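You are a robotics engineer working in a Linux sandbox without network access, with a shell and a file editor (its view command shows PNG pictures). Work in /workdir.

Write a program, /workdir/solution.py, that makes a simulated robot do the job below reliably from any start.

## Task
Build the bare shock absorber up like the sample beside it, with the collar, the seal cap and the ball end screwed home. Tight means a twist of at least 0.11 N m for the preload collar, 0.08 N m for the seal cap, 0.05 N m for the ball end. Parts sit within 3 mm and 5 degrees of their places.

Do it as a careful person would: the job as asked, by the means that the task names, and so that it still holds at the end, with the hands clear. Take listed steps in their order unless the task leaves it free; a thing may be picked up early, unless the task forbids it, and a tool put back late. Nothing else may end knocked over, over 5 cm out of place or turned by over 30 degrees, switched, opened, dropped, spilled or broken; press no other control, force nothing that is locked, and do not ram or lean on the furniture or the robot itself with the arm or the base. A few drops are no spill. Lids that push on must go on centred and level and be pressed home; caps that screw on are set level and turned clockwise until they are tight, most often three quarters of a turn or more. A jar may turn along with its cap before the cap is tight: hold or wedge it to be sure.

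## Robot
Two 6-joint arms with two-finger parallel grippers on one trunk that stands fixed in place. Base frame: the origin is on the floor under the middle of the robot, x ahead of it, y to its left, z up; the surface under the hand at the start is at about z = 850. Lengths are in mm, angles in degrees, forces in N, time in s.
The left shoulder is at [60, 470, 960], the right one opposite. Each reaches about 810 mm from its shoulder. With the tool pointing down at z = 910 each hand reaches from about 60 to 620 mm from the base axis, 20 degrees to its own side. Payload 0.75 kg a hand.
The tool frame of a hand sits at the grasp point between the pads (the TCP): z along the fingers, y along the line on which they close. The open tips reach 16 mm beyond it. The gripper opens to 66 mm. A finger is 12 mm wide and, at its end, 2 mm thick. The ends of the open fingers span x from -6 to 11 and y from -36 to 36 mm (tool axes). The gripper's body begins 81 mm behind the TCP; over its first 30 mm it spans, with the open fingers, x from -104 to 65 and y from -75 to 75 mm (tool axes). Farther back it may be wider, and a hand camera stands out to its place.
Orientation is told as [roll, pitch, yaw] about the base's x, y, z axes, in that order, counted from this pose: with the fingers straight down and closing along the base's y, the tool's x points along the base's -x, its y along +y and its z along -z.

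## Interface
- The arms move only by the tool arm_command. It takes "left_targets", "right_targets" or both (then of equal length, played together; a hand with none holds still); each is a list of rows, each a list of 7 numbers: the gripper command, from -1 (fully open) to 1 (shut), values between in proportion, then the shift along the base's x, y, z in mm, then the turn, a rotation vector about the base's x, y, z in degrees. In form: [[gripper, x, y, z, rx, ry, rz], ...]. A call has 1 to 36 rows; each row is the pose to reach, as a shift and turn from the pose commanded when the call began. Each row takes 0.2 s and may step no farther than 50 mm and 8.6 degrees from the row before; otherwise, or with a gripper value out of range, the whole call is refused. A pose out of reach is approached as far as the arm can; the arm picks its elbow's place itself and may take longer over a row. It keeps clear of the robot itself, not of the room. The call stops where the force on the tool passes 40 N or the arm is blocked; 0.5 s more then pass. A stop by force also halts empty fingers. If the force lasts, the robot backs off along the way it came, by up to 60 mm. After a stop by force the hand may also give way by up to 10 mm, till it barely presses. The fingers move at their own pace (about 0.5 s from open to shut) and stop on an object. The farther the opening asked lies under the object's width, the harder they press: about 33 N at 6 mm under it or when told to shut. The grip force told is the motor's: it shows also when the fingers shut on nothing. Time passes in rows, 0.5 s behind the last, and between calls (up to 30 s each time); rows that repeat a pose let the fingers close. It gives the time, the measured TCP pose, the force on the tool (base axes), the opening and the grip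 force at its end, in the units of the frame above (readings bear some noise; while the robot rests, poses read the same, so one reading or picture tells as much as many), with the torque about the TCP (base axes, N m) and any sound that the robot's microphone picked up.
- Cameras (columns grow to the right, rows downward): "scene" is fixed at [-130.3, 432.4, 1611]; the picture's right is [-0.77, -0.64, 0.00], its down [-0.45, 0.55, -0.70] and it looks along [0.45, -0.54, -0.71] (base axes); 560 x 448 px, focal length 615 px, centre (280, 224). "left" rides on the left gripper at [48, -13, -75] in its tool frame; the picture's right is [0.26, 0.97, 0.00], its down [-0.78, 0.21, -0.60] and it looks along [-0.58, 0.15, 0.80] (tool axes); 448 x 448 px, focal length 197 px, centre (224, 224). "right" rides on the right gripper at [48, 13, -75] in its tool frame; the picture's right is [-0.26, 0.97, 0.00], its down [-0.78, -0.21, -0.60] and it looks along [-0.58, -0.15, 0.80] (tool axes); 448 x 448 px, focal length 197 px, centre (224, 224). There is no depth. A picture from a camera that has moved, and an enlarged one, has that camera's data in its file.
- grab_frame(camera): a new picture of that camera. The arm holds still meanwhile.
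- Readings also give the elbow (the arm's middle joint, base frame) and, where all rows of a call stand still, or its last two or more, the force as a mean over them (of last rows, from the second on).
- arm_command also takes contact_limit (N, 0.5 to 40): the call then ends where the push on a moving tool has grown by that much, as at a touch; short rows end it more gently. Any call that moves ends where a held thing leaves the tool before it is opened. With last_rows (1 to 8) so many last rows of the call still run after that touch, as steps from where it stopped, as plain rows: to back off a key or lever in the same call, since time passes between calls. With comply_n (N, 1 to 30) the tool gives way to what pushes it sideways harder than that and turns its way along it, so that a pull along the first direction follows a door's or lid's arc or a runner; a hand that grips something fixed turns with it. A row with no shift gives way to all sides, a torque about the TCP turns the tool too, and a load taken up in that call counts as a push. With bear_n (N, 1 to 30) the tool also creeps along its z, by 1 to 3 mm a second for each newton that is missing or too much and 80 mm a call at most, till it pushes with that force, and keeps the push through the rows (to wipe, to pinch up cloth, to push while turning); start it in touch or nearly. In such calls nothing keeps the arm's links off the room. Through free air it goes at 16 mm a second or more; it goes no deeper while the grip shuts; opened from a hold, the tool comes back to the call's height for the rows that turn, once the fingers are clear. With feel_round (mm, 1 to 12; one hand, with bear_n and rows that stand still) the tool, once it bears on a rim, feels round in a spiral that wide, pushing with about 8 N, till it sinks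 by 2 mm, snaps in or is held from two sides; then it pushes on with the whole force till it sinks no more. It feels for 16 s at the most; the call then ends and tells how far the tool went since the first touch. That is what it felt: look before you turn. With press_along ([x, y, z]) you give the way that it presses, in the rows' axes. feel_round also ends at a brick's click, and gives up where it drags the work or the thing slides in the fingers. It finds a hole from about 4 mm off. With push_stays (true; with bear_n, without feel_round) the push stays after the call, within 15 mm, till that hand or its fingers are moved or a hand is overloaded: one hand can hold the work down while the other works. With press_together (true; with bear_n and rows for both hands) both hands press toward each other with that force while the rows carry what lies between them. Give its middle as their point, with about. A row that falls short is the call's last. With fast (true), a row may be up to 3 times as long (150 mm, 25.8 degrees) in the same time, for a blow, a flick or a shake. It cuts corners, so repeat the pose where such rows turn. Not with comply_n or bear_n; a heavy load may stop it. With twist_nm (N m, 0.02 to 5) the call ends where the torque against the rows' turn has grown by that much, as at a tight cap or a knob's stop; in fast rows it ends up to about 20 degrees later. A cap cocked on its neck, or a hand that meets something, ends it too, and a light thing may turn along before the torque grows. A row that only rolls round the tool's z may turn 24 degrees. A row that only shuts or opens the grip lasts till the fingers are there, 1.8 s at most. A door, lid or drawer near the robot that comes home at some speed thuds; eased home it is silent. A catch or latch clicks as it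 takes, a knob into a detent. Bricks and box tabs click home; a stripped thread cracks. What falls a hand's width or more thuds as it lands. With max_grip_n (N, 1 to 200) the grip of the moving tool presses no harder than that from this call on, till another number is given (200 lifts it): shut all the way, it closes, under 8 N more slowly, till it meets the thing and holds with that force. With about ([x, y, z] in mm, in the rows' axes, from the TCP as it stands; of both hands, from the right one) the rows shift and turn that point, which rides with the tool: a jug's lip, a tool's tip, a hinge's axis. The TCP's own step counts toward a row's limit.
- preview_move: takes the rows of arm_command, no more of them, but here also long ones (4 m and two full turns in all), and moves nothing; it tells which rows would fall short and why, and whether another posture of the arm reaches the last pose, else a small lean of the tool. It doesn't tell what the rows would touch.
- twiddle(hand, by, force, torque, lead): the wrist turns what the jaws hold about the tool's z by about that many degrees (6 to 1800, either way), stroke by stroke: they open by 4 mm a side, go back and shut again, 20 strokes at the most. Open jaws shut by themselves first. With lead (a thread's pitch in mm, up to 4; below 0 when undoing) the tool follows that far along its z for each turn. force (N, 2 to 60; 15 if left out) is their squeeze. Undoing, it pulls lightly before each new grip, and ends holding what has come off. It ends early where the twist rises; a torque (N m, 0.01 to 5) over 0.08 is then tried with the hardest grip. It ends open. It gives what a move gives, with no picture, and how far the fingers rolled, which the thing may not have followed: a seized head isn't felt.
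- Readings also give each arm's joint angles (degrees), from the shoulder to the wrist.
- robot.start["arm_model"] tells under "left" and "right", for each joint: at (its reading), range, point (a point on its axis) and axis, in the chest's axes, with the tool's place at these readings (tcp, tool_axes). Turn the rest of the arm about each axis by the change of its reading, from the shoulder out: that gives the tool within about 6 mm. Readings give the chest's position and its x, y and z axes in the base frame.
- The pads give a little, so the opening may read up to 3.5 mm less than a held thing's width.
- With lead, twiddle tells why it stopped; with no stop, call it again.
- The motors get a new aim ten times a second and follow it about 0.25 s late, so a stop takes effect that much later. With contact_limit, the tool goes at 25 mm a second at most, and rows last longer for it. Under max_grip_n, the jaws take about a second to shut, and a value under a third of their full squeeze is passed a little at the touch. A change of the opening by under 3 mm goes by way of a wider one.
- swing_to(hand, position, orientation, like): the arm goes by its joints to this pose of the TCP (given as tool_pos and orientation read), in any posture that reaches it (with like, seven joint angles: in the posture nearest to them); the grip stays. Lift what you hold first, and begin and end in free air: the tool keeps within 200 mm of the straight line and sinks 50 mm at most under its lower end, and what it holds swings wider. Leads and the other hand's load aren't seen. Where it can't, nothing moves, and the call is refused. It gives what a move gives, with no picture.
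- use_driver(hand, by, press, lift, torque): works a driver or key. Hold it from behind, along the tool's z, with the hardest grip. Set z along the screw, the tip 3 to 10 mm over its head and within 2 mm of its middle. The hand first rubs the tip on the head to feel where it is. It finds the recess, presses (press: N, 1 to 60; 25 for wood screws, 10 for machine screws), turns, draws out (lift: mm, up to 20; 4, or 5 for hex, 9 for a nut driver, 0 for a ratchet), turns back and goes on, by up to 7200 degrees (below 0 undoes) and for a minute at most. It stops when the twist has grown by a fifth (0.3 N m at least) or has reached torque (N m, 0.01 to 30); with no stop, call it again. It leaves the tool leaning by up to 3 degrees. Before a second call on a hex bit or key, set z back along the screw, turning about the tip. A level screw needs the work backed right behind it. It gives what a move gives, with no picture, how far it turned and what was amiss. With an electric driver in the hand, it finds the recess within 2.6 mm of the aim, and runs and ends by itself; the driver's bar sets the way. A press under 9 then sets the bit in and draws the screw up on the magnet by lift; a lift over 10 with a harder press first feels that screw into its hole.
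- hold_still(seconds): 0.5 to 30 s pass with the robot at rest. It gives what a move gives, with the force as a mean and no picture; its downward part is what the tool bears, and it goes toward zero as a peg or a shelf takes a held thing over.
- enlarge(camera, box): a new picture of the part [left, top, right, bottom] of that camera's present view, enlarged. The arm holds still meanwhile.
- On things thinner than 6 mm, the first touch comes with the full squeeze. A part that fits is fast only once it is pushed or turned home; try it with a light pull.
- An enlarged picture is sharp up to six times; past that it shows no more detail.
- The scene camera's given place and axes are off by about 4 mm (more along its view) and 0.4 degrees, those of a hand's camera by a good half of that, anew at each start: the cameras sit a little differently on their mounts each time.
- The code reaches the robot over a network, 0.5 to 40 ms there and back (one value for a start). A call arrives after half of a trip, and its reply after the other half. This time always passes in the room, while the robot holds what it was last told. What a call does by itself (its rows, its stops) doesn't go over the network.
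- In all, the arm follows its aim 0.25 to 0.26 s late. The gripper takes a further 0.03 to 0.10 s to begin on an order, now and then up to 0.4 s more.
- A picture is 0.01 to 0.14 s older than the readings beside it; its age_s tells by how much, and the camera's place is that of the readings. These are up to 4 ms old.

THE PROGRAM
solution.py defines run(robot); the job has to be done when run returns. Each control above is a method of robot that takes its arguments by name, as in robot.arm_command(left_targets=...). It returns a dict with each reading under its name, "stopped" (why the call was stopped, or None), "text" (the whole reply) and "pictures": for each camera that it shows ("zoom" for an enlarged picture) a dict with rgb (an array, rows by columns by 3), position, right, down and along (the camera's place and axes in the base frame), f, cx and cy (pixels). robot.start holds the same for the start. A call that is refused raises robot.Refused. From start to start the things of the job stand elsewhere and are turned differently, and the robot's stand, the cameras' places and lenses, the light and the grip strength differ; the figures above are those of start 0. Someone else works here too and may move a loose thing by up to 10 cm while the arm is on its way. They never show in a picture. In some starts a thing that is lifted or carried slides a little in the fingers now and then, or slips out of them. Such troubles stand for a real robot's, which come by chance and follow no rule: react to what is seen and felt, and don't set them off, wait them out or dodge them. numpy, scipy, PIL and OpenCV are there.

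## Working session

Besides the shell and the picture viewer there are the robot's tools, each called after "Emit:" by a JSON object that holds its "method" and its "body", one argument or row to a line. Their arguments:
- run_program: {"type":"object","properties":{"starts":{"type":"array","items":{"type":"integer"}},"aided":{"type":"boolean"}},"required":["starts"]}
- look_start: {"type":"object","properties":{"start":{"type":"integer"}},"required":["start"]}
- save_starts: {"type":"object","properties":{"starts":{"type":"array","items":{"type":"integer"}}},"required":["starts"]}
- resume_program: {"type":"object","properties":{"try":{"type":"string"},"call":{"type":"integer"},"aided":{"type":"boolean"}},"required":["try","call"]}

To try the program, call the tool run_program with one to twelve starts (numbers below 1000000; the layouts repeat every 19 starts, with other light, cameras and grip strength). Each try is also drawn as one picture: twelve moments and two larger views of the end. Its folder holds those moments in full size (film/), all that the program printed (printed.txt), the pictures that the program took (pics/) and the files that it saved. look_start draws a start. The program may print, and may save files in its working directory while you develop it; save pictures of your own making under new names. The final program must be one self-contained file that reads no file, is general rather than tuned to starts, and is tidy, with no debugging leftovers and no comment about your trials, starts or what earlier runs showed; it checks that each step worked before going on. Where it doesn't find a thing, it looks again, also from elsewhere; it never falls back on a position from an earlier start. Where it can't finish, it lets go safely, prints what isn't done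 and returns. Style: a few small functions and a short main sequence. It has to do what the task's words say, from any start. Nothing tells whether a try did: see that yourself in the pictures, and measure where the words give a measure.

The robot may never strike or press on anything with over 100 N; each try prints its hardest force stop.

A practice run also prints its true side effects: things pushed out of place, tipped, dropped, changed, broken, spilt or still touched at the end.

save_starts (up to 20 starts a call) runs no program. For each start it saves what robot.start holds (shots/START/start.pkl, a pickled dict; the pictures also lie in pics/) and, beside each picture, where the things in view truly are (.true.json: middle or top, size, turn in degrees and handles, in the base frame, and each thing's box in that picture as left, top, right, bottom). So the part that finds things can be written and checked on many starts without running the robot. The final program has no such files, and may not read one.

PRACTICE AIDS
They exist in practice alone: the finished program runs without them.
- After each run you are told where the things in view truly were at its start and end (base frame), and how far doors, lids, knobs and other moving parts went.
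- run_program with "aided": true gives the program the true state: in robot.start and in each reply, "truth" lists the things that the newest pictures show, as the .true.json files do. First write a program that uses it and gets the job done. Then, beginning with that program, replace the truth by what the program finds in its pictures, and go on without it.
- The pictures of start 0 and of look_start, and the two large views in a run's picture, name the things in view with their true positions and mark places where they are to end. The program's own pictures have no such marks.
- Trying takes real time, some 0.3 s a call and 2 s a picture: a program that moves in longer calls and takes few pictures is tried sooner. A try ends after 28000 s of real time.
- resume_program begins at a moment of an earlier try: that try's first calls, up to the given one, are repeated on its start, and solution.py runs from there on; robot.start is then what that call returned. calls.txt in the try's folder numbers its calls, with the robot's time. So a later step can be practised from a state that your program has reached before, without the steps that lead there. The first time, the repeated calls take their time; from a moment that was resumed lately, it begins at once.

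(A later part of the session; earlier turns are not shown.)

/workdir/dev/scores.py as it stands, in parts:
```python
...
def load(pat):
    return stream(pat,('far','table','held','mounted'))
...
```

View /tmp/crop.png

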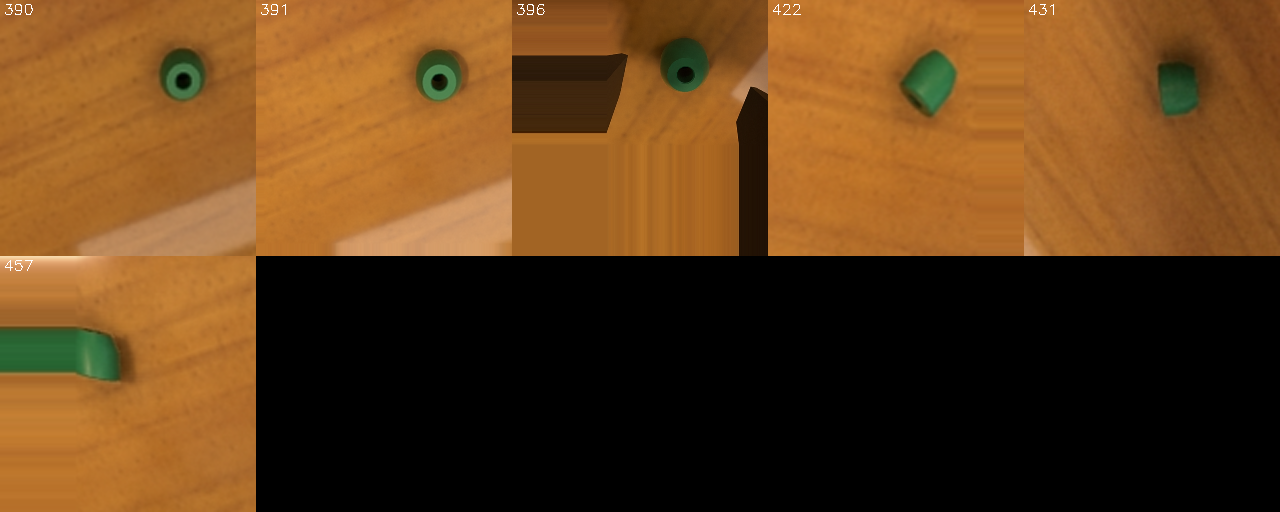

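```bash
cd /workdir; sed -n 335,372p runs/032_start3003/calls.txt; cat src/z_dev.py; cat src/exp7.py; cat mk.sh
```

```text
335 427.5 s arm_command
336 428.4 s arm_command
337 429.4 s arm_command
338 430.3 s arm_command
339 431.2 s arm_command
340 432.2 s arm_command
341 433.3 s arm_command
342 438.5 s arm_command
343 439.6 s arm_command
344 439.6 s enlarge
345 440.2 s enlarge
346 442.9 s arm_command
347 443.8 s arm_command
348 443.9 s enlarge
349 444.3 s enlarge
350 447.6 s enlarge
351 451.1 s arm_command
352 452.9 s arm_command
353 452.9 s enlarge
354 454.3 s arm_command
355 455.3 s arm_command
356 456.2 s arm_command
357 457.1 s arm_command
358 458.1 s arm_command
359 459.1 s arm_command
360 460.1 s arm_command
361 462.0 s arm_command
362 462.9 s arm_command
363 464.7 s arm_command
364 465.7 s arm_command
365 468.2 s arm_command
366 469.6 s arm_command
367 469.6 s enlarge
368 470.1 s enlarge
369 473.9 s arm_command
370 478.3 s arm_command
371 478.3 s enlarge
372 478.7 s enlarge


# ======== development hooks
import pickle, time, functools, traceback
np.set_printoptions(precision=2, suppress=True, linewidth=250)
class D: robot=None; bench=None; n=0; clock=0; truth={}; tag=''; fit=None; t0=time.time(); save=True; arm=None
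def say(*a):
    with open('log.txt','a') as f: print(f'{D.clock:6.1f}',*a,file=f)
def draw(pic, T, shape):
    im = pic['rgb'].copy()
    for u, v in in_picture(pic, T, shape(inv(T)[:3, 3]))[1]: im[int(v):int(v)+2, int(u)] = (0,255,0)
    return im
class Spy:
    Refused=property(lambda s:s.r.Refused)
    def __init__(s,robot): s.r=robot; s.start=robot.start; s.calls=0; s.note(robot.start)
    def note(s,r):
        D.clock=r.get('clock',D.clock)
        for t in r.get('truth',[]): D.truth[t['name']]=dict(t,at=D.clock)
    def __getattr__(s,name):
        def call(**k):
            r=getattr(s.r,name)(**k); s.note(r); s.calls+=1
            extra=[l for l in r['text'].split('\n') if l.strip() and not l.startswith(('left_','right_','clock','chest','left joints','right joints'))]
            if r.get('stopped') or (extra and name=='arm_command'): say('   call',s.calls,name,'stopped:',r.get('stopped'),extra)
            return r
        return call
def tr(part):
    t=D.truth.get(part.name)
    return f"true {t['centre']} yaw {t['yaw']} tilt {t['tilt']} age {D.clock-t['at']:.0f}" if t else ''
def state(arm):
    O=D.bench.stand[:3,3] if D.bench.stand is not None else 0
    return f"{arm.side[0]} tips {(arm.tool()@[0,0,TIPS,1])[:3]-O} tilt {180-tilt_of(arm.tool()):.1f} F {arm.read('force').round()} w {arm.read('width')} g {arm.read('grip_force')}"+(f" part {(arm.tool()@arm.grip)[:3,3]-O}" if arm.held else '')
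def wrap(name,before=None,after=None,owner=None):
    f=getattr(owner,name) if owner else globals()[name]
    @functools.wraps(f)
    def g(*a,**k):
        if before: before(*a,**k)
        try: r=f(*a,**k)
        except Trouble as e: say('TROUBLE in',name,':',e); raise
        if after: after(r,*a,**k)
        return r
    setattr(owner,name,g) if owner else globals().__setitem__(name,g)
def after_locate(r,pic,shape,guesses,doubt):
    share,T,H=r; D.fit=(pic,T,share); D.n+=1
    say(f' [{D.n}] {D.tag} share {share:.2f} off',untwist(inv(guesses[0])@T),'doubt',np.array(doubt))
    cv2.imwrite(f't{D.n:03d}.jpg',draw(pic,T,shape)[:,:,::-1],[cv2.IMWRITE_JPEG_QUALITY,85])
    if D.save:
        arm=D.arm; more=dict(side=arm.side,lens=arm.lens(),tool=arm.tool(),width=float(arm.read('width')),grip=arm.grip,spin=arm.spin,held=arm.held and arm.held.name) if arm else {}
        pickle.dump(dict(tag=D.tag,T=T,share=share,guesses=guesses,doubt=doubt,stand=D.bench.stand,mounted=[p.name for p in D.bench.model.mounted],truth=dict(D.truth),pic={k:pic[k] for k in('rgb','position','right','down','along','f','cx','cy')},**more),open(f't{D.n:03d}.pkl','wb'))
wrap('locate',after=after_locate)
wrap('likeness',after=lambda r,*a:setattr(D,'like',r))
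def tag(t): D.tag=t
wrap('look',before=lambda arm,*a,**k:setattr(D,'arm',arm),owner=Arm)
wrap('find_fingers',before=lambda arm:tag('fingers'),owner=Arm)
wrap('find_stand',before=lambda b:tag('scene'),after=lambda r,b:say('STAND',untwist(b.stand)))
wrap('sight_stand',before=lambda b,arm:tag('stand'))
wrap('calibrate',after=lambda r,arm,*a:len(arm.sightings)==3 and say('cal',arm.side,arm.calibration),owner=Arm)
wrap('see_below',before=lambda arm,part,P:tag('table '+part.name))
wrap('see_held',before=lambda arm:tag('held '+arm.held.name),after=lambda r,arm:say('    grip',arm.grip[:3,3],arm.grip[:3,2]*57.3,state(arm)))
wrap('see_part',after=lambda r,arm,part,*a,**k:say('    like %.2f'%D.like,'colour %.2f'%colour_share(D.fit[0],part,D.fit[1]),'ok' if r[0] else 'NO',(arm.camera()@D.fit[1])[:3,3],'spin %.0f'%untwist(arm.camera()@D.fit[1])[5],tr(part)))
wrap('gap_to_seat',before=lambda b,part:say('INSPECT',part.name),after=lambda r,b,part:say('GAP',part.name,r and round(r,1),tr(part)))
_sp=see_part
def see_part(arm,part,P,doubt,shape=None,*a,**k):
    if shape and not arm.held: tag('mounted '+part.name)
    if k.get('colour'): tag('far '+part.name)
    return _sp(arm,part,P,doubt,shape,*a,**k)
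def after_likely(r,pic,camera,thing,*a):
    if r: say('   likely',getattr(thing,'name','stand'),[(round(float(c),2),P[:2,3].round().tolist()) for c,P in r[:2]])
wrap('likely_poses',after=after_likely)
wrap('scan',before=lambda b,arm,c,parts:say('SCAN',arm.side,c.round()))
wrap('choose_grasp',after=lambda r,b,part:say('GRASP',part.name,r[0].side,'yaw',r[1],'lean %.0f'%np.degrees(np.arcsin(r[2][0,2])),'direct',r[3]))
wrap('take',before=lambda b,part:say('TAKE',part.name,'call',b.robot.calls))
wrap('put_on',before=lambda b,arm,part:say('PUT ON',part.name,'call',b.robot.calls))
wrap('put_down',before=lambda b,arm,part:say('PUT DOWN',part.name))
wrap('screw',before=lambda b,part:say('SCREW',part.name,'call',b.robot.calls))
wrap('stroke_plan',after=lambda r,b,part:say('STROKES',r[0].side,r[1],np.array(r[3:])))
wrap('set_opening',after=lambda r,arm,o,**k:say('  open %.0f'%o,state(arm)),owner=Arm)
wrap('move',after=lambda r,arm,*g,**k:k.get('touching') and say('  touch to %.1f'%((g[-1]@arm.grip)[2,3]-TABLE),state(arm)),owner=Arm)
wrap('settle',after=lambda r,arm,goal,*a,**k:say('  settled',apply(goal,k.get('lever',(0,0,TIPS)))-apply(arm.tool(),k.get('lever',(0,0,TIPS)))),owner=Arm)
PLAYS=[]
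def before_play(arm,path,touching=False): D.before=arm.angles(); D.cmd=arm.command; D.sag=arm.sag
def after_play(r,arm,path,touching=False):
    PLAYS.append(dict(side=arm.side,before=D.before,cmd0=D.cmd,sag0=D.sag,want=path[-1],prev=path[-2] if len(path)>1 else D.before,n=len(path),cmd=arm.command,q=arm.angles(),touching=touching,settle=D.settle,clock=D.clock,J=arm.forward(arm.angles())[1],held=bool(arm.held)))
D.settle=0; D.count=0
wrap('play',before=before_play,after=after_play,owner=Arm)
def before_settle(*a,**k): D.count+=1; D.settle=D.count
wrap('settle',before=before_settle,after=lambda *a,**k:setattr(D,'settle',0),owner=Arm)
def stroke_log(r,arm):
    s=D.strokes; t=D.truth.get(s.part.name,{})
    say(f'   turned {s.turned:.0f} tw {r:.2f} med {np.median(s.twists+[r]):.2f} lag6 {abs((arm.command-arm.angles())[5]):.1f}',state(arm),t.get('yaw'),t.get('centre'),t.get('tilt'))
wrap('twist',after=stroke_log,owner=Arm)
wrap('stroke',before=lambda s,*a:setattr(D,'strokes',s),after=lambda r,s,*a:say('  stroke',a[0],'most %.2f'%r[0],'rolled',r[1]),owner=Strokes)
_Bench=Bench
class Bench(_Bench):
    def __init__(s,robot): super().__init__(robot); D.bench=s
_run=run
def run(robot):
    try: _run(Spy(robot))
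    except Exception: say(traceback.format_exc()); print(traceback.format_exc()[-600:])
    pickle.dump(PLAYS,open('plays.pkl','wb'))
    say('END',[p.name for p in D.bench.model.mounted],'real %.0f'%(time.time()-D.t0))

def _run(robot):
    bench=Bench(robot); find_stand(bench); search(bench,PARTS); D.save=False
    rng=np.random.default_rng(int(abs(robot.start['left_tool_pos'][0])*10)); part=BUMP
    arm,yaw,grip,direct=approach(bench,part); P=bench.loose.pop(part); home=P[:3,3].copy(); first=True
    for k in range(32):
        force=(1,2,3,12)[k%4]; hold=7.2
        if k%4==0: lean=rng.choice([0,8,-8,16,-16]); first=True
        object.__setattr__(part,'hold',hold); grip=grip_for(part,lean)
        cost,yaw=best_yaw(arm,[pose(P[:3,3])],grip,2*part.radius+16,bench.room(part))
        if cost==np.inf: continue
        try:
            T=holding(pose(P[:3,3]),yaw,grip); arm.opening=2*part.radius+16
            if first: bench.travel(arm,T); first=False
            else: arm.move(within_reach(arm,raised(arm.tool(),30)))
            arm.move(within_reach(arm,raised(T,part.height-part.hold+25)))
            P=see_below(arm,part,P); T=holding(pose(P[:3,3]),yaw,grip)
            arm.come_down(T); w=arm.set_opening(0,max_grip_n=max(7,force))
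            if force==1: w=arm.set_opening(0,max_grip_n=200)
            g=float(arm.read('grip_force'))
            low=lowest_tip(arm.tool(),w)-P[2,3]
            aligned=pose(P[:3,3],turn(yaw*UP)); arm.held,arm.grip,arm.spin=part,inv(arm.tool())@aligned,inv(aligned)@P; arm.grip[1,3]=0; g0=arm.grip
            arm.move(within_reach(arm,raised(T,50)),pace=25); (force in(2,3)) and arm.set_opening(0,max_grip_n=200 if force==2 else 18); robot.hold_still(seconds=3); g=float(arm.read('grip_force'))
            try: see_held(arm)
            except Trouble as e: pass
            s=untwist(inv(g0)@arm.grip)
            say('TRIAL',force,hold,lean,'low %.1f w %.1f g %.0f'%(low,w,g),'slide',' '.join('%.1f'%v for v in s[:5]),'true',D.truth[part.name]['tilt'])
            arm.come_down(raised(holding(pose(np.r_[P[:2,3],P[2,3]]),yaw,arm.grip),overhang(arm))); arm.set_opening(2*part.radius+16); arm.held=None
            P=pose(np.r_[P[:2,3],TABLE])
        except Trouble as e:
            say('TRIAL failed',e); arm.set_opening(40); arm.held=None; object.__setattr__(part,'hold',7.2)
            bench.loose[part]=P
            try: arm,yaw,grip,direct=approach(bench,part); P=bench.loose.pop(part); first=True
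            except Trouble: break
#!/bin/bash
cd /workdir; cat src/a_geometry.py src/b_shapes.py src/c_vision.py src/d_arm.py src/e_plan.py src/f_bench.py src/g_see.py src/h_job.py src/z_dev.py "$@" > solution.py; python3 -c "import solution"
```

```bash
cd /workdir; cat src/exp5.py; python - <<'EOF'
import pickle,glob
for f in sorted(glob.glob('runs/023_start*/t*.pkl')):
    d=pickle.load(open(f,'rb'))
    if d['tag'].startswith('lying'):
        n=d['tag'][6:]; t=d['truth'].get(n)
        print(f,d['tag'],t and {k:t[k] for k in t if k in('centre','yaw','tilt','size','at')}, d['pic']['f'], list(d))
EOF
cat dev/ed.py; ls dev
```

```text
def truth_pose(part):
    t=D.truth[part.name]; return t
def _run(robot):
    bench=Bench(robot); find_stand(bench); search(bench,PARTS)
    rng=np.random.default_rng(int(abs(robot.start['left_tool_pos'][0])*10))
    for part in PARTS:
        try:
            take(bench,part)
            arm=next((a for a in bench.arms if a.held),None)
            if arm is None: continue
            T=arm.tool(); h=rng.choice([30,80,165,165]); 
            arm.move(within_reach(arm,raised(T,h)))
            goal=within_reach(arm,pose([-10,10,0])@raised(T,h+5))
            arm.opening=2*part.radius+10; arm.held=None; arm.move(goal,pace=rng.choice([5,15])); robot.hold_still(seconds=2)
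            bench.travel(arm,lookout(arm,T[:3,3]*[1,1,0]+[-20,0,TABLE],250)); arm.set_opening(66)
            robot.grab_frame(camera=arm.side); robot.grab_frame(camera='scene'); t=D.truth[part.name]
            c=np.array(t['centre']); print(part.name,'h',h,'moved %.0f'%norm(c[:2]-T[:2,3]),'z',c[2],'tilt',t['tilt'],'age %.0f'%(D.clock-t['at']))
            say('DROP',part.name,t)
            if t['tilt']>20 and c[2]>840:
                for hh,sw,back in((200,0,25),(70,30,10),(70,-60,30)):
                    if hh==70 and norm(c[:2]-apply(bench.stand,[0,48,0])[:2])<170: hh=180
                    try: arm.move(lookout(arm,c*[1,1,0]+[-back,0,TABLE],max(hh,0),sw)) if hh>100 or all(norm(P[:2,3]-c[:2])>60 for P in bench.loose.values()) else None
                    except Trouble: continue
                    pic=arm.look(c+np.array([[-1,-1,0],[1,1,0],[-1,1,0],[1,-1,0]])*(part.height/2+16)); D.n+=1
                    cv2.imwrite(f't{D.n:03d}.jpg',pic['rgb'][:,:,::-1])
                    pickle.dump(dict(tag='lying '+part.name,stand=bench.stand,truth=dict(D.truth),side=arm.side,lens=arm.lens(),tool=arm.tool(),width=66.,pic={k:pic[k] for k in('rgb','position','right','down','along','f','cx','cy')}),open(f't{D.n:03d}.pkl','wb'))
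        except Trouble as e: print(part.name,e)
runs/023_start228/t028.pkl lying spacer ring {'centre': [453.0, -20.0, 864.0], 'size': [27.0, 27.0, 8.0], 'yaw': -39.0, 'tilt': 90, 'at': 145.0} 1175.3 ['tag', 'stand', 'truth', 'side', 'lens', 'tool', 'width', 'pic']
runs/023_start228/t029.pkl lying spacer ring {'centre': [453.0, -20.0, 864.0], 'size': [27.0, 27.0, 8.0], 'yaw': -39.0, 'tilt': 90, 'at': 147.1} 1175.3 ['tag', 'stand', 'truth', 'side', 'lens', 'tool', 'width', 'pic']
runs/023_start228/t030.pkl lying spacer ring {'centre': [453.0, -20.0, 864.0], 'size': [27.0, 27.0, 8.0], 'yaw': -39.0, 'tilt': 90, 'at': 150.9} 1175.3 ['tag', 'stand', 'truth', 'side', 'lens', 'tool', 'width', 'pic']
runs/023_start228/t037.pkl lying bump stop {'centre': [318.0, 207.0, 856.0], 'size': [13.0, 13.0, 11.0], 'yaw': -135.0, 'tilt': 90, 'at': 213.9} 1175.3 ['tag', 'stand', 'truth', 'side', 'lens', 'tool', 'width', 'pic']
runs/023_start228/t038.pkl lying bump stop {'centre': [318.0, 207.0, 856.0], 'size': [13.0, 13.0, 11.0], 'yaw': -135.0, 'tilt': 90, 'at': 215.9} 1175.3 ['tag', 'stand', 'truth', 'side', 'lens', 'tool', 'width', 'pic']
runs/023_start228/t039.pkl lying bump stop {'centre': [318.0, 207.0, 856.0], 'size': [13.0, 13.0, 11.0], 'yaw': -135.0, 'tilt': 90, 'at': 219.9} 1175.3 ['tag', 'stand', 'truth', 'side', 'lens', 'tool', 'width', 'pic']
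runs/023_start231/t029.pkl lying seal cap {'centre': [373.0, 343.0, 856.0], 'size': [19.0, 19.0, 12.0], 'yaw': -99.0, 'tilt': 180, 'at': 181.0} 1175.3 ['tag', 'stand', 'truth', 'side', 'lens', 'tool', 'width', 'pic']
runs/023_start231/t030.pkl lying seal cap {'centre': [373.0, 343.0, 856.0], 'size': [19.0, 19.0, 12.0], 'yaw': -99.0, 'tilt': 180, 'at': 182.9} 1175.3 ['tag', 'stand', 'truth', 'side', 'lens', 'tool', 'width', 'pic']
runs/023_start231/t031.pkl lying seal cap {'centre': [373.0, 343.0, 856.0], 'size': [19.0, 19.0, 12.0], 'yaw': -99.0, 'tilt': 180, 'at': 186.9} 1175.3 ['tag', 'stand', 'truth', 'side', 'lens', 'tool', 'width', 'pic']
runs/023_start231/t038.pkl lying shock spring {'centre': [149.0, 89.0, 845.0], 'size': [24.0, 24.0, 65.0], 'yaw': -158.0, 'tilt': 90, 'at': 251.3} 816.2 ['tag', 'stand', 'truth', 'side', 'lens', 'tool', 'width', 'pic']
runs/023_start231/t039.pkl lying shock spring {'centre': [149.0, 89.0, 845.0], 'size': [24.0, 24.0, 65.0], 'yaw': -158.0, 'tilt': 90, 'at': 253.3} 603.7 ['tag', 'stand', 'truth', 'side', 'lens', 'tool', 'width', 'pic']
runs/023_start231/t040.pkl lying shock spring {'centre': [149.0, 89.0, 845.0], 'size': [24.0, 24.0, 65.0], 'yaw': -158.0, 'tilt': 90, 'at': 257.2} 583.8 ['tag', 'stand', 'truth', 'side', 'lens', 'tool', 'width', 'pic']
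runs/023_start231/t047.pkl lying ball end {'centre': [497.0, -121.0, 856.0], 'size': [14.0, 11.0, 28.0], 'yaw': -22.0, 'tilt': 87, 'at': 339.3} 1175.3 ['tag', 'stand', 'truth', 'side', 'lens', 'tool', 'width', 'pic']
runs/023_start231/t048.pkl lying ball end {'centre': [497.0, -121.0, 856.0], 'size': [14.0, 11.0, 28.0], 'yaw': -22.0, 'tilt': 87, 'at': 341.3} 847.6 ['tag', 'stand', 'truth', 'side', 'lens', 'tool', 'width', 'pic']
runs/023_start231/t049.pkl lying ball end {'centre': [497.0, -121.0, 856.0], 'size': [14.0, 11.0, 28.0], 'yaw': -22.0, 'tilt': 87, 'at': 345.3} 831.6 ['tag', 'stand', 'truth', 'side', 'lens', 'tool', 'width', 'pic']
runs/023_start234/t037.pkl lying shock spring {'centre': [461.0, -90.0, 863.0], 'size': [24.0, 24.0, 65.0], 'yaw': 37.0, 'tilt': 90, 'at': 243.3} 947.8 ['tag', 'stand', 'truth', 'side', 'lens', 'tool', 'width', 'pic']
runs/023_start234/t038.pkl lying shock spring {'centre': [461.0, -90.0, 863.0], 'size': [24.0, 24.0, 65.0], 'yaw': 37.0, 'tilt': 90, 'at': 245.3} 527.8 ['tag', 'stand', 'truth', 'side', 'lens', 'tool', 'width', 'pic']
runs/023_start234/t039.pkl lying shock spring {'centre': [461.0, -90.0, 863.0], 'size': [24.0, 24.0, 65.0], 'yaw': 37.0, 'tilt': 90, 'at': 249.3} 506.6 ['tag', 'stand', 'truth', 'side', 'lens', 'tool', 'width', 'pic']
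runs/023_start236/t029.pkl lying seal cap {'centre': [341.0, 328.0, 860.0], 'size': [19.0, 19.0, 12.0], 'yaw': 66.0, 'tilt': 90, 'at': 237.4} 1175.3 ['tag', 'stand', 'truth', 'side', 'lens', 'tool', 'width', 'pic']
runs/023_start236/t030.pkl lying seal cap {'centre': [341.0, 328.0, 860.0], 'size': [19.0, 19.0, 12.0], 'yaw': 66.0, 'tilt': 90, 'at': 239.4} 1001.7 ['tag', 'stand', 'truth', 'side', 'lens', 'tool', 'width', 'pic']
runs/023_start236/t031.pkl lying seal cap {'centre': [341.0, 328.0, 860.0], 'size': [19.0, 19.0, 12.0], 'yaw': 66.0, 'tilt': 90, 'at': 243.4} 1001.7 ['tag', 'stand', 'truth', 'side', 'lens', 'tool', 'width', 'pic']
runs/023_start236/t039.pkl lying shock spring {'centre': [366.0, -156.0, 863.0], 'size': [24.0, 24.0, 65.0], 'yaw': -112.0, 'tilt': 90, 'at': 303.8} 890.4 ['tag', 'stand', 'truth', 'side', 'lens', 'tool', 'width', 'pic']
runs/023_start236/t040.pkl lying shock spring {'centre': [366.0, -156.0, 863.0], 'size': [24.0, 24.0, 65.0], 'yaw': -112.0, 'tilt': 90, 'at': 305.6} 442.9 ['tag', 'stand', 'truth', 'side', 'lens', 'tool', 'width', 'pic']
runs/023_start236/t041.pkl lying shock spring {'centre': [366.0, -156.0, 863.0], 'size': [24.0, 24.0, 65.0], 'yaw': -112.0, 'tilt': 90, 'at': 309.4} 468.9 ['tag', 'stand', 'truth', 'side', 'lens', 'tool', 'width', 'pic']
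runs/023_start236/t047.pkl lying ball end {'centre': [272.0, 204.0, 855.0], 'size': [14.0, 11.0, 28.0], 'yaw': 160.0, 'tilt': 97, 'at': 375.4} 1175.3 ['tag', 'stand', 'truth', 'side', 'lens', 'tool', 'width', 'pic']
runs/023_start236/t048.pkl lying ball end {'centre': [272.0, 204.0, 855.0], 'size': [14.0, 11.0, 28.0], 'yaw': 160.0, 'tilt': 97, 'at': 377.4} 1175.3 ['tag', 'stand', 'truth', 'side', 'lens', 'tool', 'width', 'pic']
runs/023_start236/t049.pkl lying ball end {'centre': [272.0, 204.0, 855.0], 'size': [14.0, 11.0, 28.0], 'yaw': 160.0, 'tilt': 97, 'at': 381.4} 1175.3 ['tag', 'stand', 'truth', 'side', 'lens', 'tool', 'width', 'pic']
def sub(f,*pairs):
    s=open('/workdir/src/'+f).read()
    for a,b in zip(pairs[::2],pairs[1::2]):
        assert s.count(a)==1,(f,a,s.count(a)); s=s.replace(a,b)
    open('/workdir/src/'+f,'w').write(s)
accept.py
accept2.py
an1.py
an2.py
an3.py
base.py
cal.pkl
col.py
colfit.py
data.py
drift.py
e1.py
e2.py
ed.py
fingmask.py
fit2.py
fit3.py
fit4.py
fitfing.py
fitgen.py
fitparts.py
fitstand.py
fric.py
geo.py
kin.py
kin_data.pkl
layouts.py
light.py
m1.py
m_left_0.png
m_left_1.png
m_right_0.png
m_right_1.png
m_scene_0.png
m_scene_1.png
mont.py
plan_test.py
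planchk.py
plays.py
rise.py
rough.json
rough.py
sag.py
scores.py
screws.py
settles.py
settles2.py
settles3.py
settles4.py
sheet.py
show.py
showfit.py
slides.py
spins.py
stand.pkl
test_find.py
test_held.py
test_stand.py
trk.py
v.png
v1.png
v2.png
vis.py
widefit.py
zfit.py
```

```bash
cd /workdir; grep -h -i "drop" runs/023_start*/log.txt | cut -c1-200 | head -60
```

```text
 100.9 DROP preload collar {'name': 'preload collar', 'centre': [333.0, -164.0, 854.0], 'size': [28.0, 28.0, 9.0], 'yaw': -164.0, 'tilt': 0, 'foot_top_z': [850.0, 859.0], 'at': 100.9}
 143.8 DROP spacer ring {'name': 'spacer ring', 'centre': [453.0, -20.0, 864.0], 'size': [27.0, 27.0, 8.0], 'yaw': -39.0, 'tilt': 90, 'foot_top_z': [849.0, 879.0], 'at': 143.8}
 182.9 DROP seal cap {'name': 'seal cap', 'centre': [373.0, 224.0, 856.0], 'size': [19.0, 19.0, 12.0], 'yaw': -65.0, 'tilt': 0, 'foot_top_z': [850.0, 862.0], 'at': 182.9}
 212.7 DROP bump stop {'name': 'bump stop', 'centre': [318.0, 207.0, 856.0], 'size': [13.0, 13.0, 11.0], 'yaw': -135.0, 'tilt': 90, 'foot_top_z': [850.0, 863.0], 'at': 212.7}
 256.9 DROP shock spring {'name': 'shock spring', 'centre': [346.0, -62.0, 882.0], 'size': [24.0, 24.0, 65.0], 'yaw': 111.0, 'tilt': 0, 'foot_top_z': [850.0, 915.0], 'at': 256.9}
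 323.3 DROP ball end {'name': 'ball end', 'centre': [237.0, 39.0, 864.0], 'size': [14.0, 11.0, 28.0], 'yaw': -92.0, 'tilt': 0, 'foot_top_z': [850.0, 878.0], 'at': 323.3}
  99.5 DROP preload collar {'name': 'preload collar', 'centre': [452.0, 7.0, 854.0], 'size': [28.0, 28.0, 9.0], 'yaw': 143.0, 'tilt': 0, 'foot_top_z': [850.0, 859.0], 'at': 99.5}
 143.1 DROP seal cap {'name': 'seal cap', 'centre': [271.0, 276.0, 856.0], 'size': [19.0, 19.0, 12.0], 'yaw': -91.0, 'tilt': 0, 'foot_top_z': [850.0, 862.0], 'at': 143.1}
 174.0 DROP bump stop {'name': 'bump stop', 'centre': [261.0, -10.0, 855.0], 'size': [13.0, 13.0, 11.0], 'yaw': 86.0, 'tilt': 0, 'foot_top_z': [850.0, 861.0], 'at': 174.0}
 206.6 DROP shock spring {'name': 'shock spring', 'centre': [389.0, 79.0, 882.0], 'size': [24.0, 24.0, 65.0], 'yaw': -139.0, 'tilt': 0, 'foot_top_z': [850.0, 915.0], 'at': 206.6}
 234.5 DROP spring cup {'name': 'spring cup', 'centre': [409.0, 412.0, 856.0], 'size': [27.0, 27.0, 12.0], 'yaw': 103.0, 'tilt': 0, 'foot_top_z': [850.0, 862.0], 'at': 234.5}
 266.4 DROP ball end {'name': 'ball end', 'centre': [310.0, 53.0, 864.0], 'size': [14.0, 11.0, 28.0], 'yaw': -110.0, 'tilt': 0, 'foot_top_z': [850.0, 878.0], 'at': 266.4}
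 113.3 DROP preload collar {'name': 'preload collar', 'centre': [401.0, 157.0, 854.0], 'size': [28.0, 28.0, 9.0], 'yaw': -32.0, 'tilt': 0, 'foot_top_z': [850.0, 859.0], 'at': 113.3}
 144.8 DROP spacer ring {'name': 'spacer ring', 'centre': [376.0, 444.0, 854.0], 'size': [27.0, 27.0, 8.0], 'yaw': -94.0, 'tilt': 0, 'foot_top_z': [850.0, 858.0], 'at': 144.8}
 179.8 DROP seal cap {'name': 'seal cap', 'centre': [373.0, 343.0, 856.0], 'size': [19.0, 19.0, 12.0], 'yaw': -99.0, 'tilt': 180, 'foot_top_z': [850.0, 861.0], 'at': 179.8}
 215.8 DROP bump stop {'name': 'bump stop', 'centre': [292.0, -98.0, 855.0], 'size': [13.0, 13.0, 11.0], 'yaw': 13.0, 'tilt': 0, 'foot_top_z': [850.0, 861.0], 'at': 215.8}
 249.7 DROP shock spring {'name': 'shock spring', 'centre': [149.0, 89.0, 845.0], 'size': [24.0, 24.0, 65.0], 'yaw': -158.0, 'tilt': 90, 'foot_top_z': [829.0, 862.0], 'at': 249.7}
 283.1 DROP spring cup {'name': 'spring cup', 'centre': [296.0, 344.0, 856.0], 'size': [27.0, 27.0, 12.0], 'yaw': -17.0, 'tilt': 0, 'foot_top_z': [850.0, 862.0], 'at': 283.1}
 337.7 DROP ball end {'name': 'ball end', 'centre': [497.0, -121.0, 856.0], 'size': [14.0, 11.0, 28.0], 'yaw': -22.0, 'tilt': 87, 'foot_top_z': [849.0, 864.0], 'at': 337.7}
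 113.4 DROP preload collar {'name': 'preload collar', 'centre': [311.0, 43.0, 854.0], 'size': [28.0, 28.0, 9.0], 'yaw': 123.0, 'tilt': 0, 'foot_top_z': [850.0, 859.0], 'at': 113.4}
 166.5 DROP seal cap {'name': 'seal cap', 'centre': [455.0, 67.0, 856.0], 'size': [19.0, 19.0, 12.0], 'yaw': 59.0, 'tilt': 0, 'foot_top_z': [850.0, 862.0], 'at': 166.5}
 199.1 DROP bump stop {'name': 'bump stop', 'centre': [439.0, 122.0, 855.0], 'size': [13.0, 13.0, 11.0], 'yaw': -40.0, 'tilt': 0, 'foot_top_z': [850.0, 861.0], 'at': 199.1}
 241.9 DROP shock spring {'name': 'shock spring', 'centre': [461.0, -90.0, 863.0], 'size': [24.0, 24.0, 65.0], 'yaw': 37.0, 'tilt': 90, 'foot_top_z': [846.0, 879.0], 'at': 241.9}
 294.2 DROP spring cup {'name': 'spring cup', 'centre': [430.0, 379.0, 856.0], 'size': [27.0, 27.0, 12.0], 'yaw': 44.0, 'tilt': 0, 'foot_top_z': [850.0, 862.0], 'at': 294.2}
 322.4 DROP ball end {'name': 'ball end', 'centre': [250.0, 96.0, 864.0], 'size': [14.0, 11.0, 28.0], 'yaw': -25.0, 'tilt': 0, 'foot_top_z': [850.0, 878.0], 'at': 322.4}
 178.1 DROP preload collar {'name': 'preload collar', 'centre': [243.0, 82.0, 854.0], 'size': [28.0, 28.0, 9.0], 'yaw': -171.0, 'tilt': 0, 'foot_top_z': [850.0, 859.0], 'at': 178.1}
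 210.7 DROP spacer ring {'name': 'spacer ring', 'centre': [403.0, 104.0, 854.0], 'size': [27.0, 27.0, 8.0], 'yaw': -142.0, 'tilt': 0, 'foot_top_z': [850.0, 858.0], 'at': 210.7}
 236.2 DROP seal cap {'name': 'seal cap', 'centre': [341.0, 328.0, 860.0], 'size': [19.0, 19.0, 12.0], 'yaw': 66.0, 'tilt': 90, 'foot_top_z': [848.0, 871.0], 'at': 236.2}
 302.4 DROP shock spring {'name': 'shock spring', 'centre': [366.0, -156.0, 863.0], 'size': [24.0, 24.0, 65.0], 'yaw': -112.0, 'tilt': 90, 'foot_top_z': [849.0, 876.0], 'at': 302.4}
 340.5 DROP spring cup {'name': 'spring cup', 'centre': [346.0, 235.0, 856.0], 'size': [27.0, 27.0, 12.0], 'yaw': 5.0, 'tilt': 0, 'foot_top_z': [850.0, 862.0], 'at': 340.5}
 374.1 DROP ball end {'name': 'ball end', 'centre': [272.0, 204.0, 855.0], 'size': [14.0, 11.0, 28.0], 'yaw': 160.0, 'tilt': 97, 'foot_top_z': [848.0, 862.0], 'at': 374.1}
 134.8 DROP spacer ring {'name': 'spacer ring', 'centre': [488.0, 315.0, 854.0], 'size': [27.0, 27.0, 8.0], 'yaw': 90.0, 'tilt': 0, 'foot_top_z': [850.0, 858.0], 'at': 134.8}
 171.1 DROP seal cap {'name': 'seal cap', 'centre': [437.0, 98.0, 856.0], 'size': [19.0, 19.0, 12.0], 'yaw': -162.0, 'tilt': 0, 'foot_top_z': [850.0, 861.0], 'at': 171.1}
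 199.1 DROP bump stop {'name': 'bump stop', 'centre': [397.0, 285.0, 855.0], 'size': [13.0, 13.0, 11.0], 'yaw': -76.0, 'tilt': 0, 'foot_top_z': [850.0, 861.0], 'at': 199.1}
 230.9 DROP shock spring {'name': 'shock spring', 'centre': [139.0, 132.0, 13.0], 'size': [24.0, 24.0, 65.0], 'yaw': 99.0, 'tilt': 90, 'foot_top_z': [-4.0, 29.0], 'at': 230.9}
 264.0 DROP spring cup {'name': 'spring cup', 'centre': [352.0, 254.0, 856.0], 'size': [27.0, 27.0, 12.0], 'yaw': 106.0, 'tilt': 0, 'foot_top_z': [850.0, 862.0], 'at': 264.0}
 294.6 DROP ball end {'name': 'ball end', 'centre': [298.0, 146.0, 864.0], 'size': [14.0, 11.0, 28.0], 'yaw': 4.0, 'tilt': 0, 'foot_top_z': [850.0, 878.0], 'at': 294.6}
```

```bash
cd /workdir; cat > solution.py <<'EOF'
import cv2
def run(robot):
    s=robot.start
    print({k:s[k] for k in s if k.startswith('left_') or k=='clock'})
    r=robot.enlarge(camera='left',box=[150,190,300,340])
    cv2.imwrite('z.png',r['pictures']['zoom']['rgb'][:,:,::-1])
    print([t for t in r.get('truth',[]) if t['name']=='bump stop'])
EOF
```

```text
(no output)
```

Emit:
{"method": "resume_program", "body": {
  "try": "032_start3003",
  "call": 362,
  "aided": true
}}

```text
start 3003: the program ran to its end; ended at 463 s after 1 calls; force stops 0; side effects: sh bump is still touched; picture: runs/033_start3003/film.png
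truly, at the start (base frame, mm): bump stop middle [261.0, -11.0, 855.0], turned 86.0 degrees; spacer ring middle [408.0, 206.0, 854.0], turned -52.0 degrees; shock spring middle [387.0, 80.0, 882.0], turned -138.0 degrees; spring cup middle [405.0, 414.0, 856.0], turned 103.0 degrees; preload collar middle [446.0, 13.0, 854.0], turned 142.0 degrees; seal cap middle [266.0, 276.0, 856.0], turned -91.0 degrees; ball end middle [311.0, 53.0, 864.0], turned -110.0 degrees; steering wheel middle [516.0, 306.0, 1002.0], turned to 0.0 degrees (shut 0.0, open 35.0); steering trim knob middle [557.0, 318.0, 1043.0], turned to -0.0 degrees (shut -90.0, open 90.0); transmitter power switch middle [557.0, 367.0, 1042.0], slid to 0.0 (shut 0.0, open 8.0); truing lever middle [576.0, 53.0, 1005.0], turned to -0.0 degrees (shut 0.0, open 28.0); radio transmitter middle [560.0, 332.0, 966.0], turned -90.0 degrees; yellow-ringed spare front wheel middle [510.0, 200.0, 867.0], turned -90.0 degrees; truer arbor middle [583.0, 30.0, 920.0], turned to -0.0 degrees (shut 0.0, open 360.0); truer switch middle [544.0, 104.0, 890.0], slid to 0.0 (shut 0.0, open 12.0); sanding block middle [540.0, -165.0, 865.0], turned 0.0 degrees
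truly, at the end (base frame, mm): bump stop middle [261.0, -12.0, 857.0], turned 86.0 degrees; spacer ring middle [325.0, 131.0, 897.0], turned -51.0 degrees; shock spring middle [387.0, 80.0, 882.0], turned -138.0 degrees; spring cup middle [405.0, 414.0, 856.0], turned 103.0 degrees; preload collar middle [325.0, 130.0, 889.0], turned -78.0 degrees; seal cap middle [325.0, 130.0, 936.0], turned -151.0 degrees; ball end middle [311.0, 53.0, 864.0], turned -110.0 degrees; truer switch middle [544.0, 104.0, 890.0], slid to 0.0 (shut 0.0, open 12.0); sanding block middle [540.0, -165.0, 865.0], turned 0.0 degrees; truer arbor middle [583.0, 30.0, 920.0], turned to -0.0 degrees (shut 0.0, open 360.0); yellow-ringed spare front wheel middle [510.0, 200.0, 867.0], turned -90.0 degrees; truing lever middle [576.0, 53.0, 1005.0], turned to -0.0 degrees (shut 0.0, open 28.0); tyre truer middle [600.0, 30.0, 910.0], turned -90.0 degrees; dusting brush middle [620.0, -100.0, 858.0], turned 0.0 degrees; steering wheel middle [516.0, 306.0, 1002.0], turned to 0.0 degrees (shut 0.0, open 35.0)
truly, parts that move: steering wheel turns from 0 (shut) to 35 (open) degrees: 0 at the start, 0 to 0 on the way, 0 at the end; steering trim knob turns from -90 (shut) to 90 (open) degrees: -0 at the start, -0 to -0 on the way, -0 at the end; transmitter power switch slides from 0 (shut) to 8 (open) mm: 0 at the start, 0 to 0 on the way, 0 at the end; truing lever turns from 0 (shut) to 28 (open) degrees: -0 at the start, -0 to -0 on the way, -0 at the end; truer arbor turns from 0 (shut) to 360 (open) degrees: -0 at the start, -0 to -0 on the way, -0 at the end; truer switch slides from 0 (shut) to 12 (open) mm: 0 at the start, 0 to 0 on the way, 0 at the end
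{'clock': 462.9, 'left_tool_pos': [260.2, -17.0, 872.9], 'left_orientation': [-2.3, -1.2, -68.8], 'left_force': [3.0, -5.7, 0.4], 'left_mean force': [1.01, -2.27, 0.01], 'left_wrist_torque': [0.03, 0.1, 0.08], 'left_width': 13.0, 'left_grip_force': 31.9, 'left_joint angles': [66.8, 38.9, 0.0, 67.4, 2.4, 72.7, -2.8], 'left_elbow': [152.1, 254.0, 1156.1]}
[{'name': 'bump stop', 'centre': [261.0, -12.0, 857.0], 'size': [13.0, 13.0, 11.0], 'yaw': 86.0, 'tilt': 6, 'foot_top_z': [851.0, 864.0]}]
```

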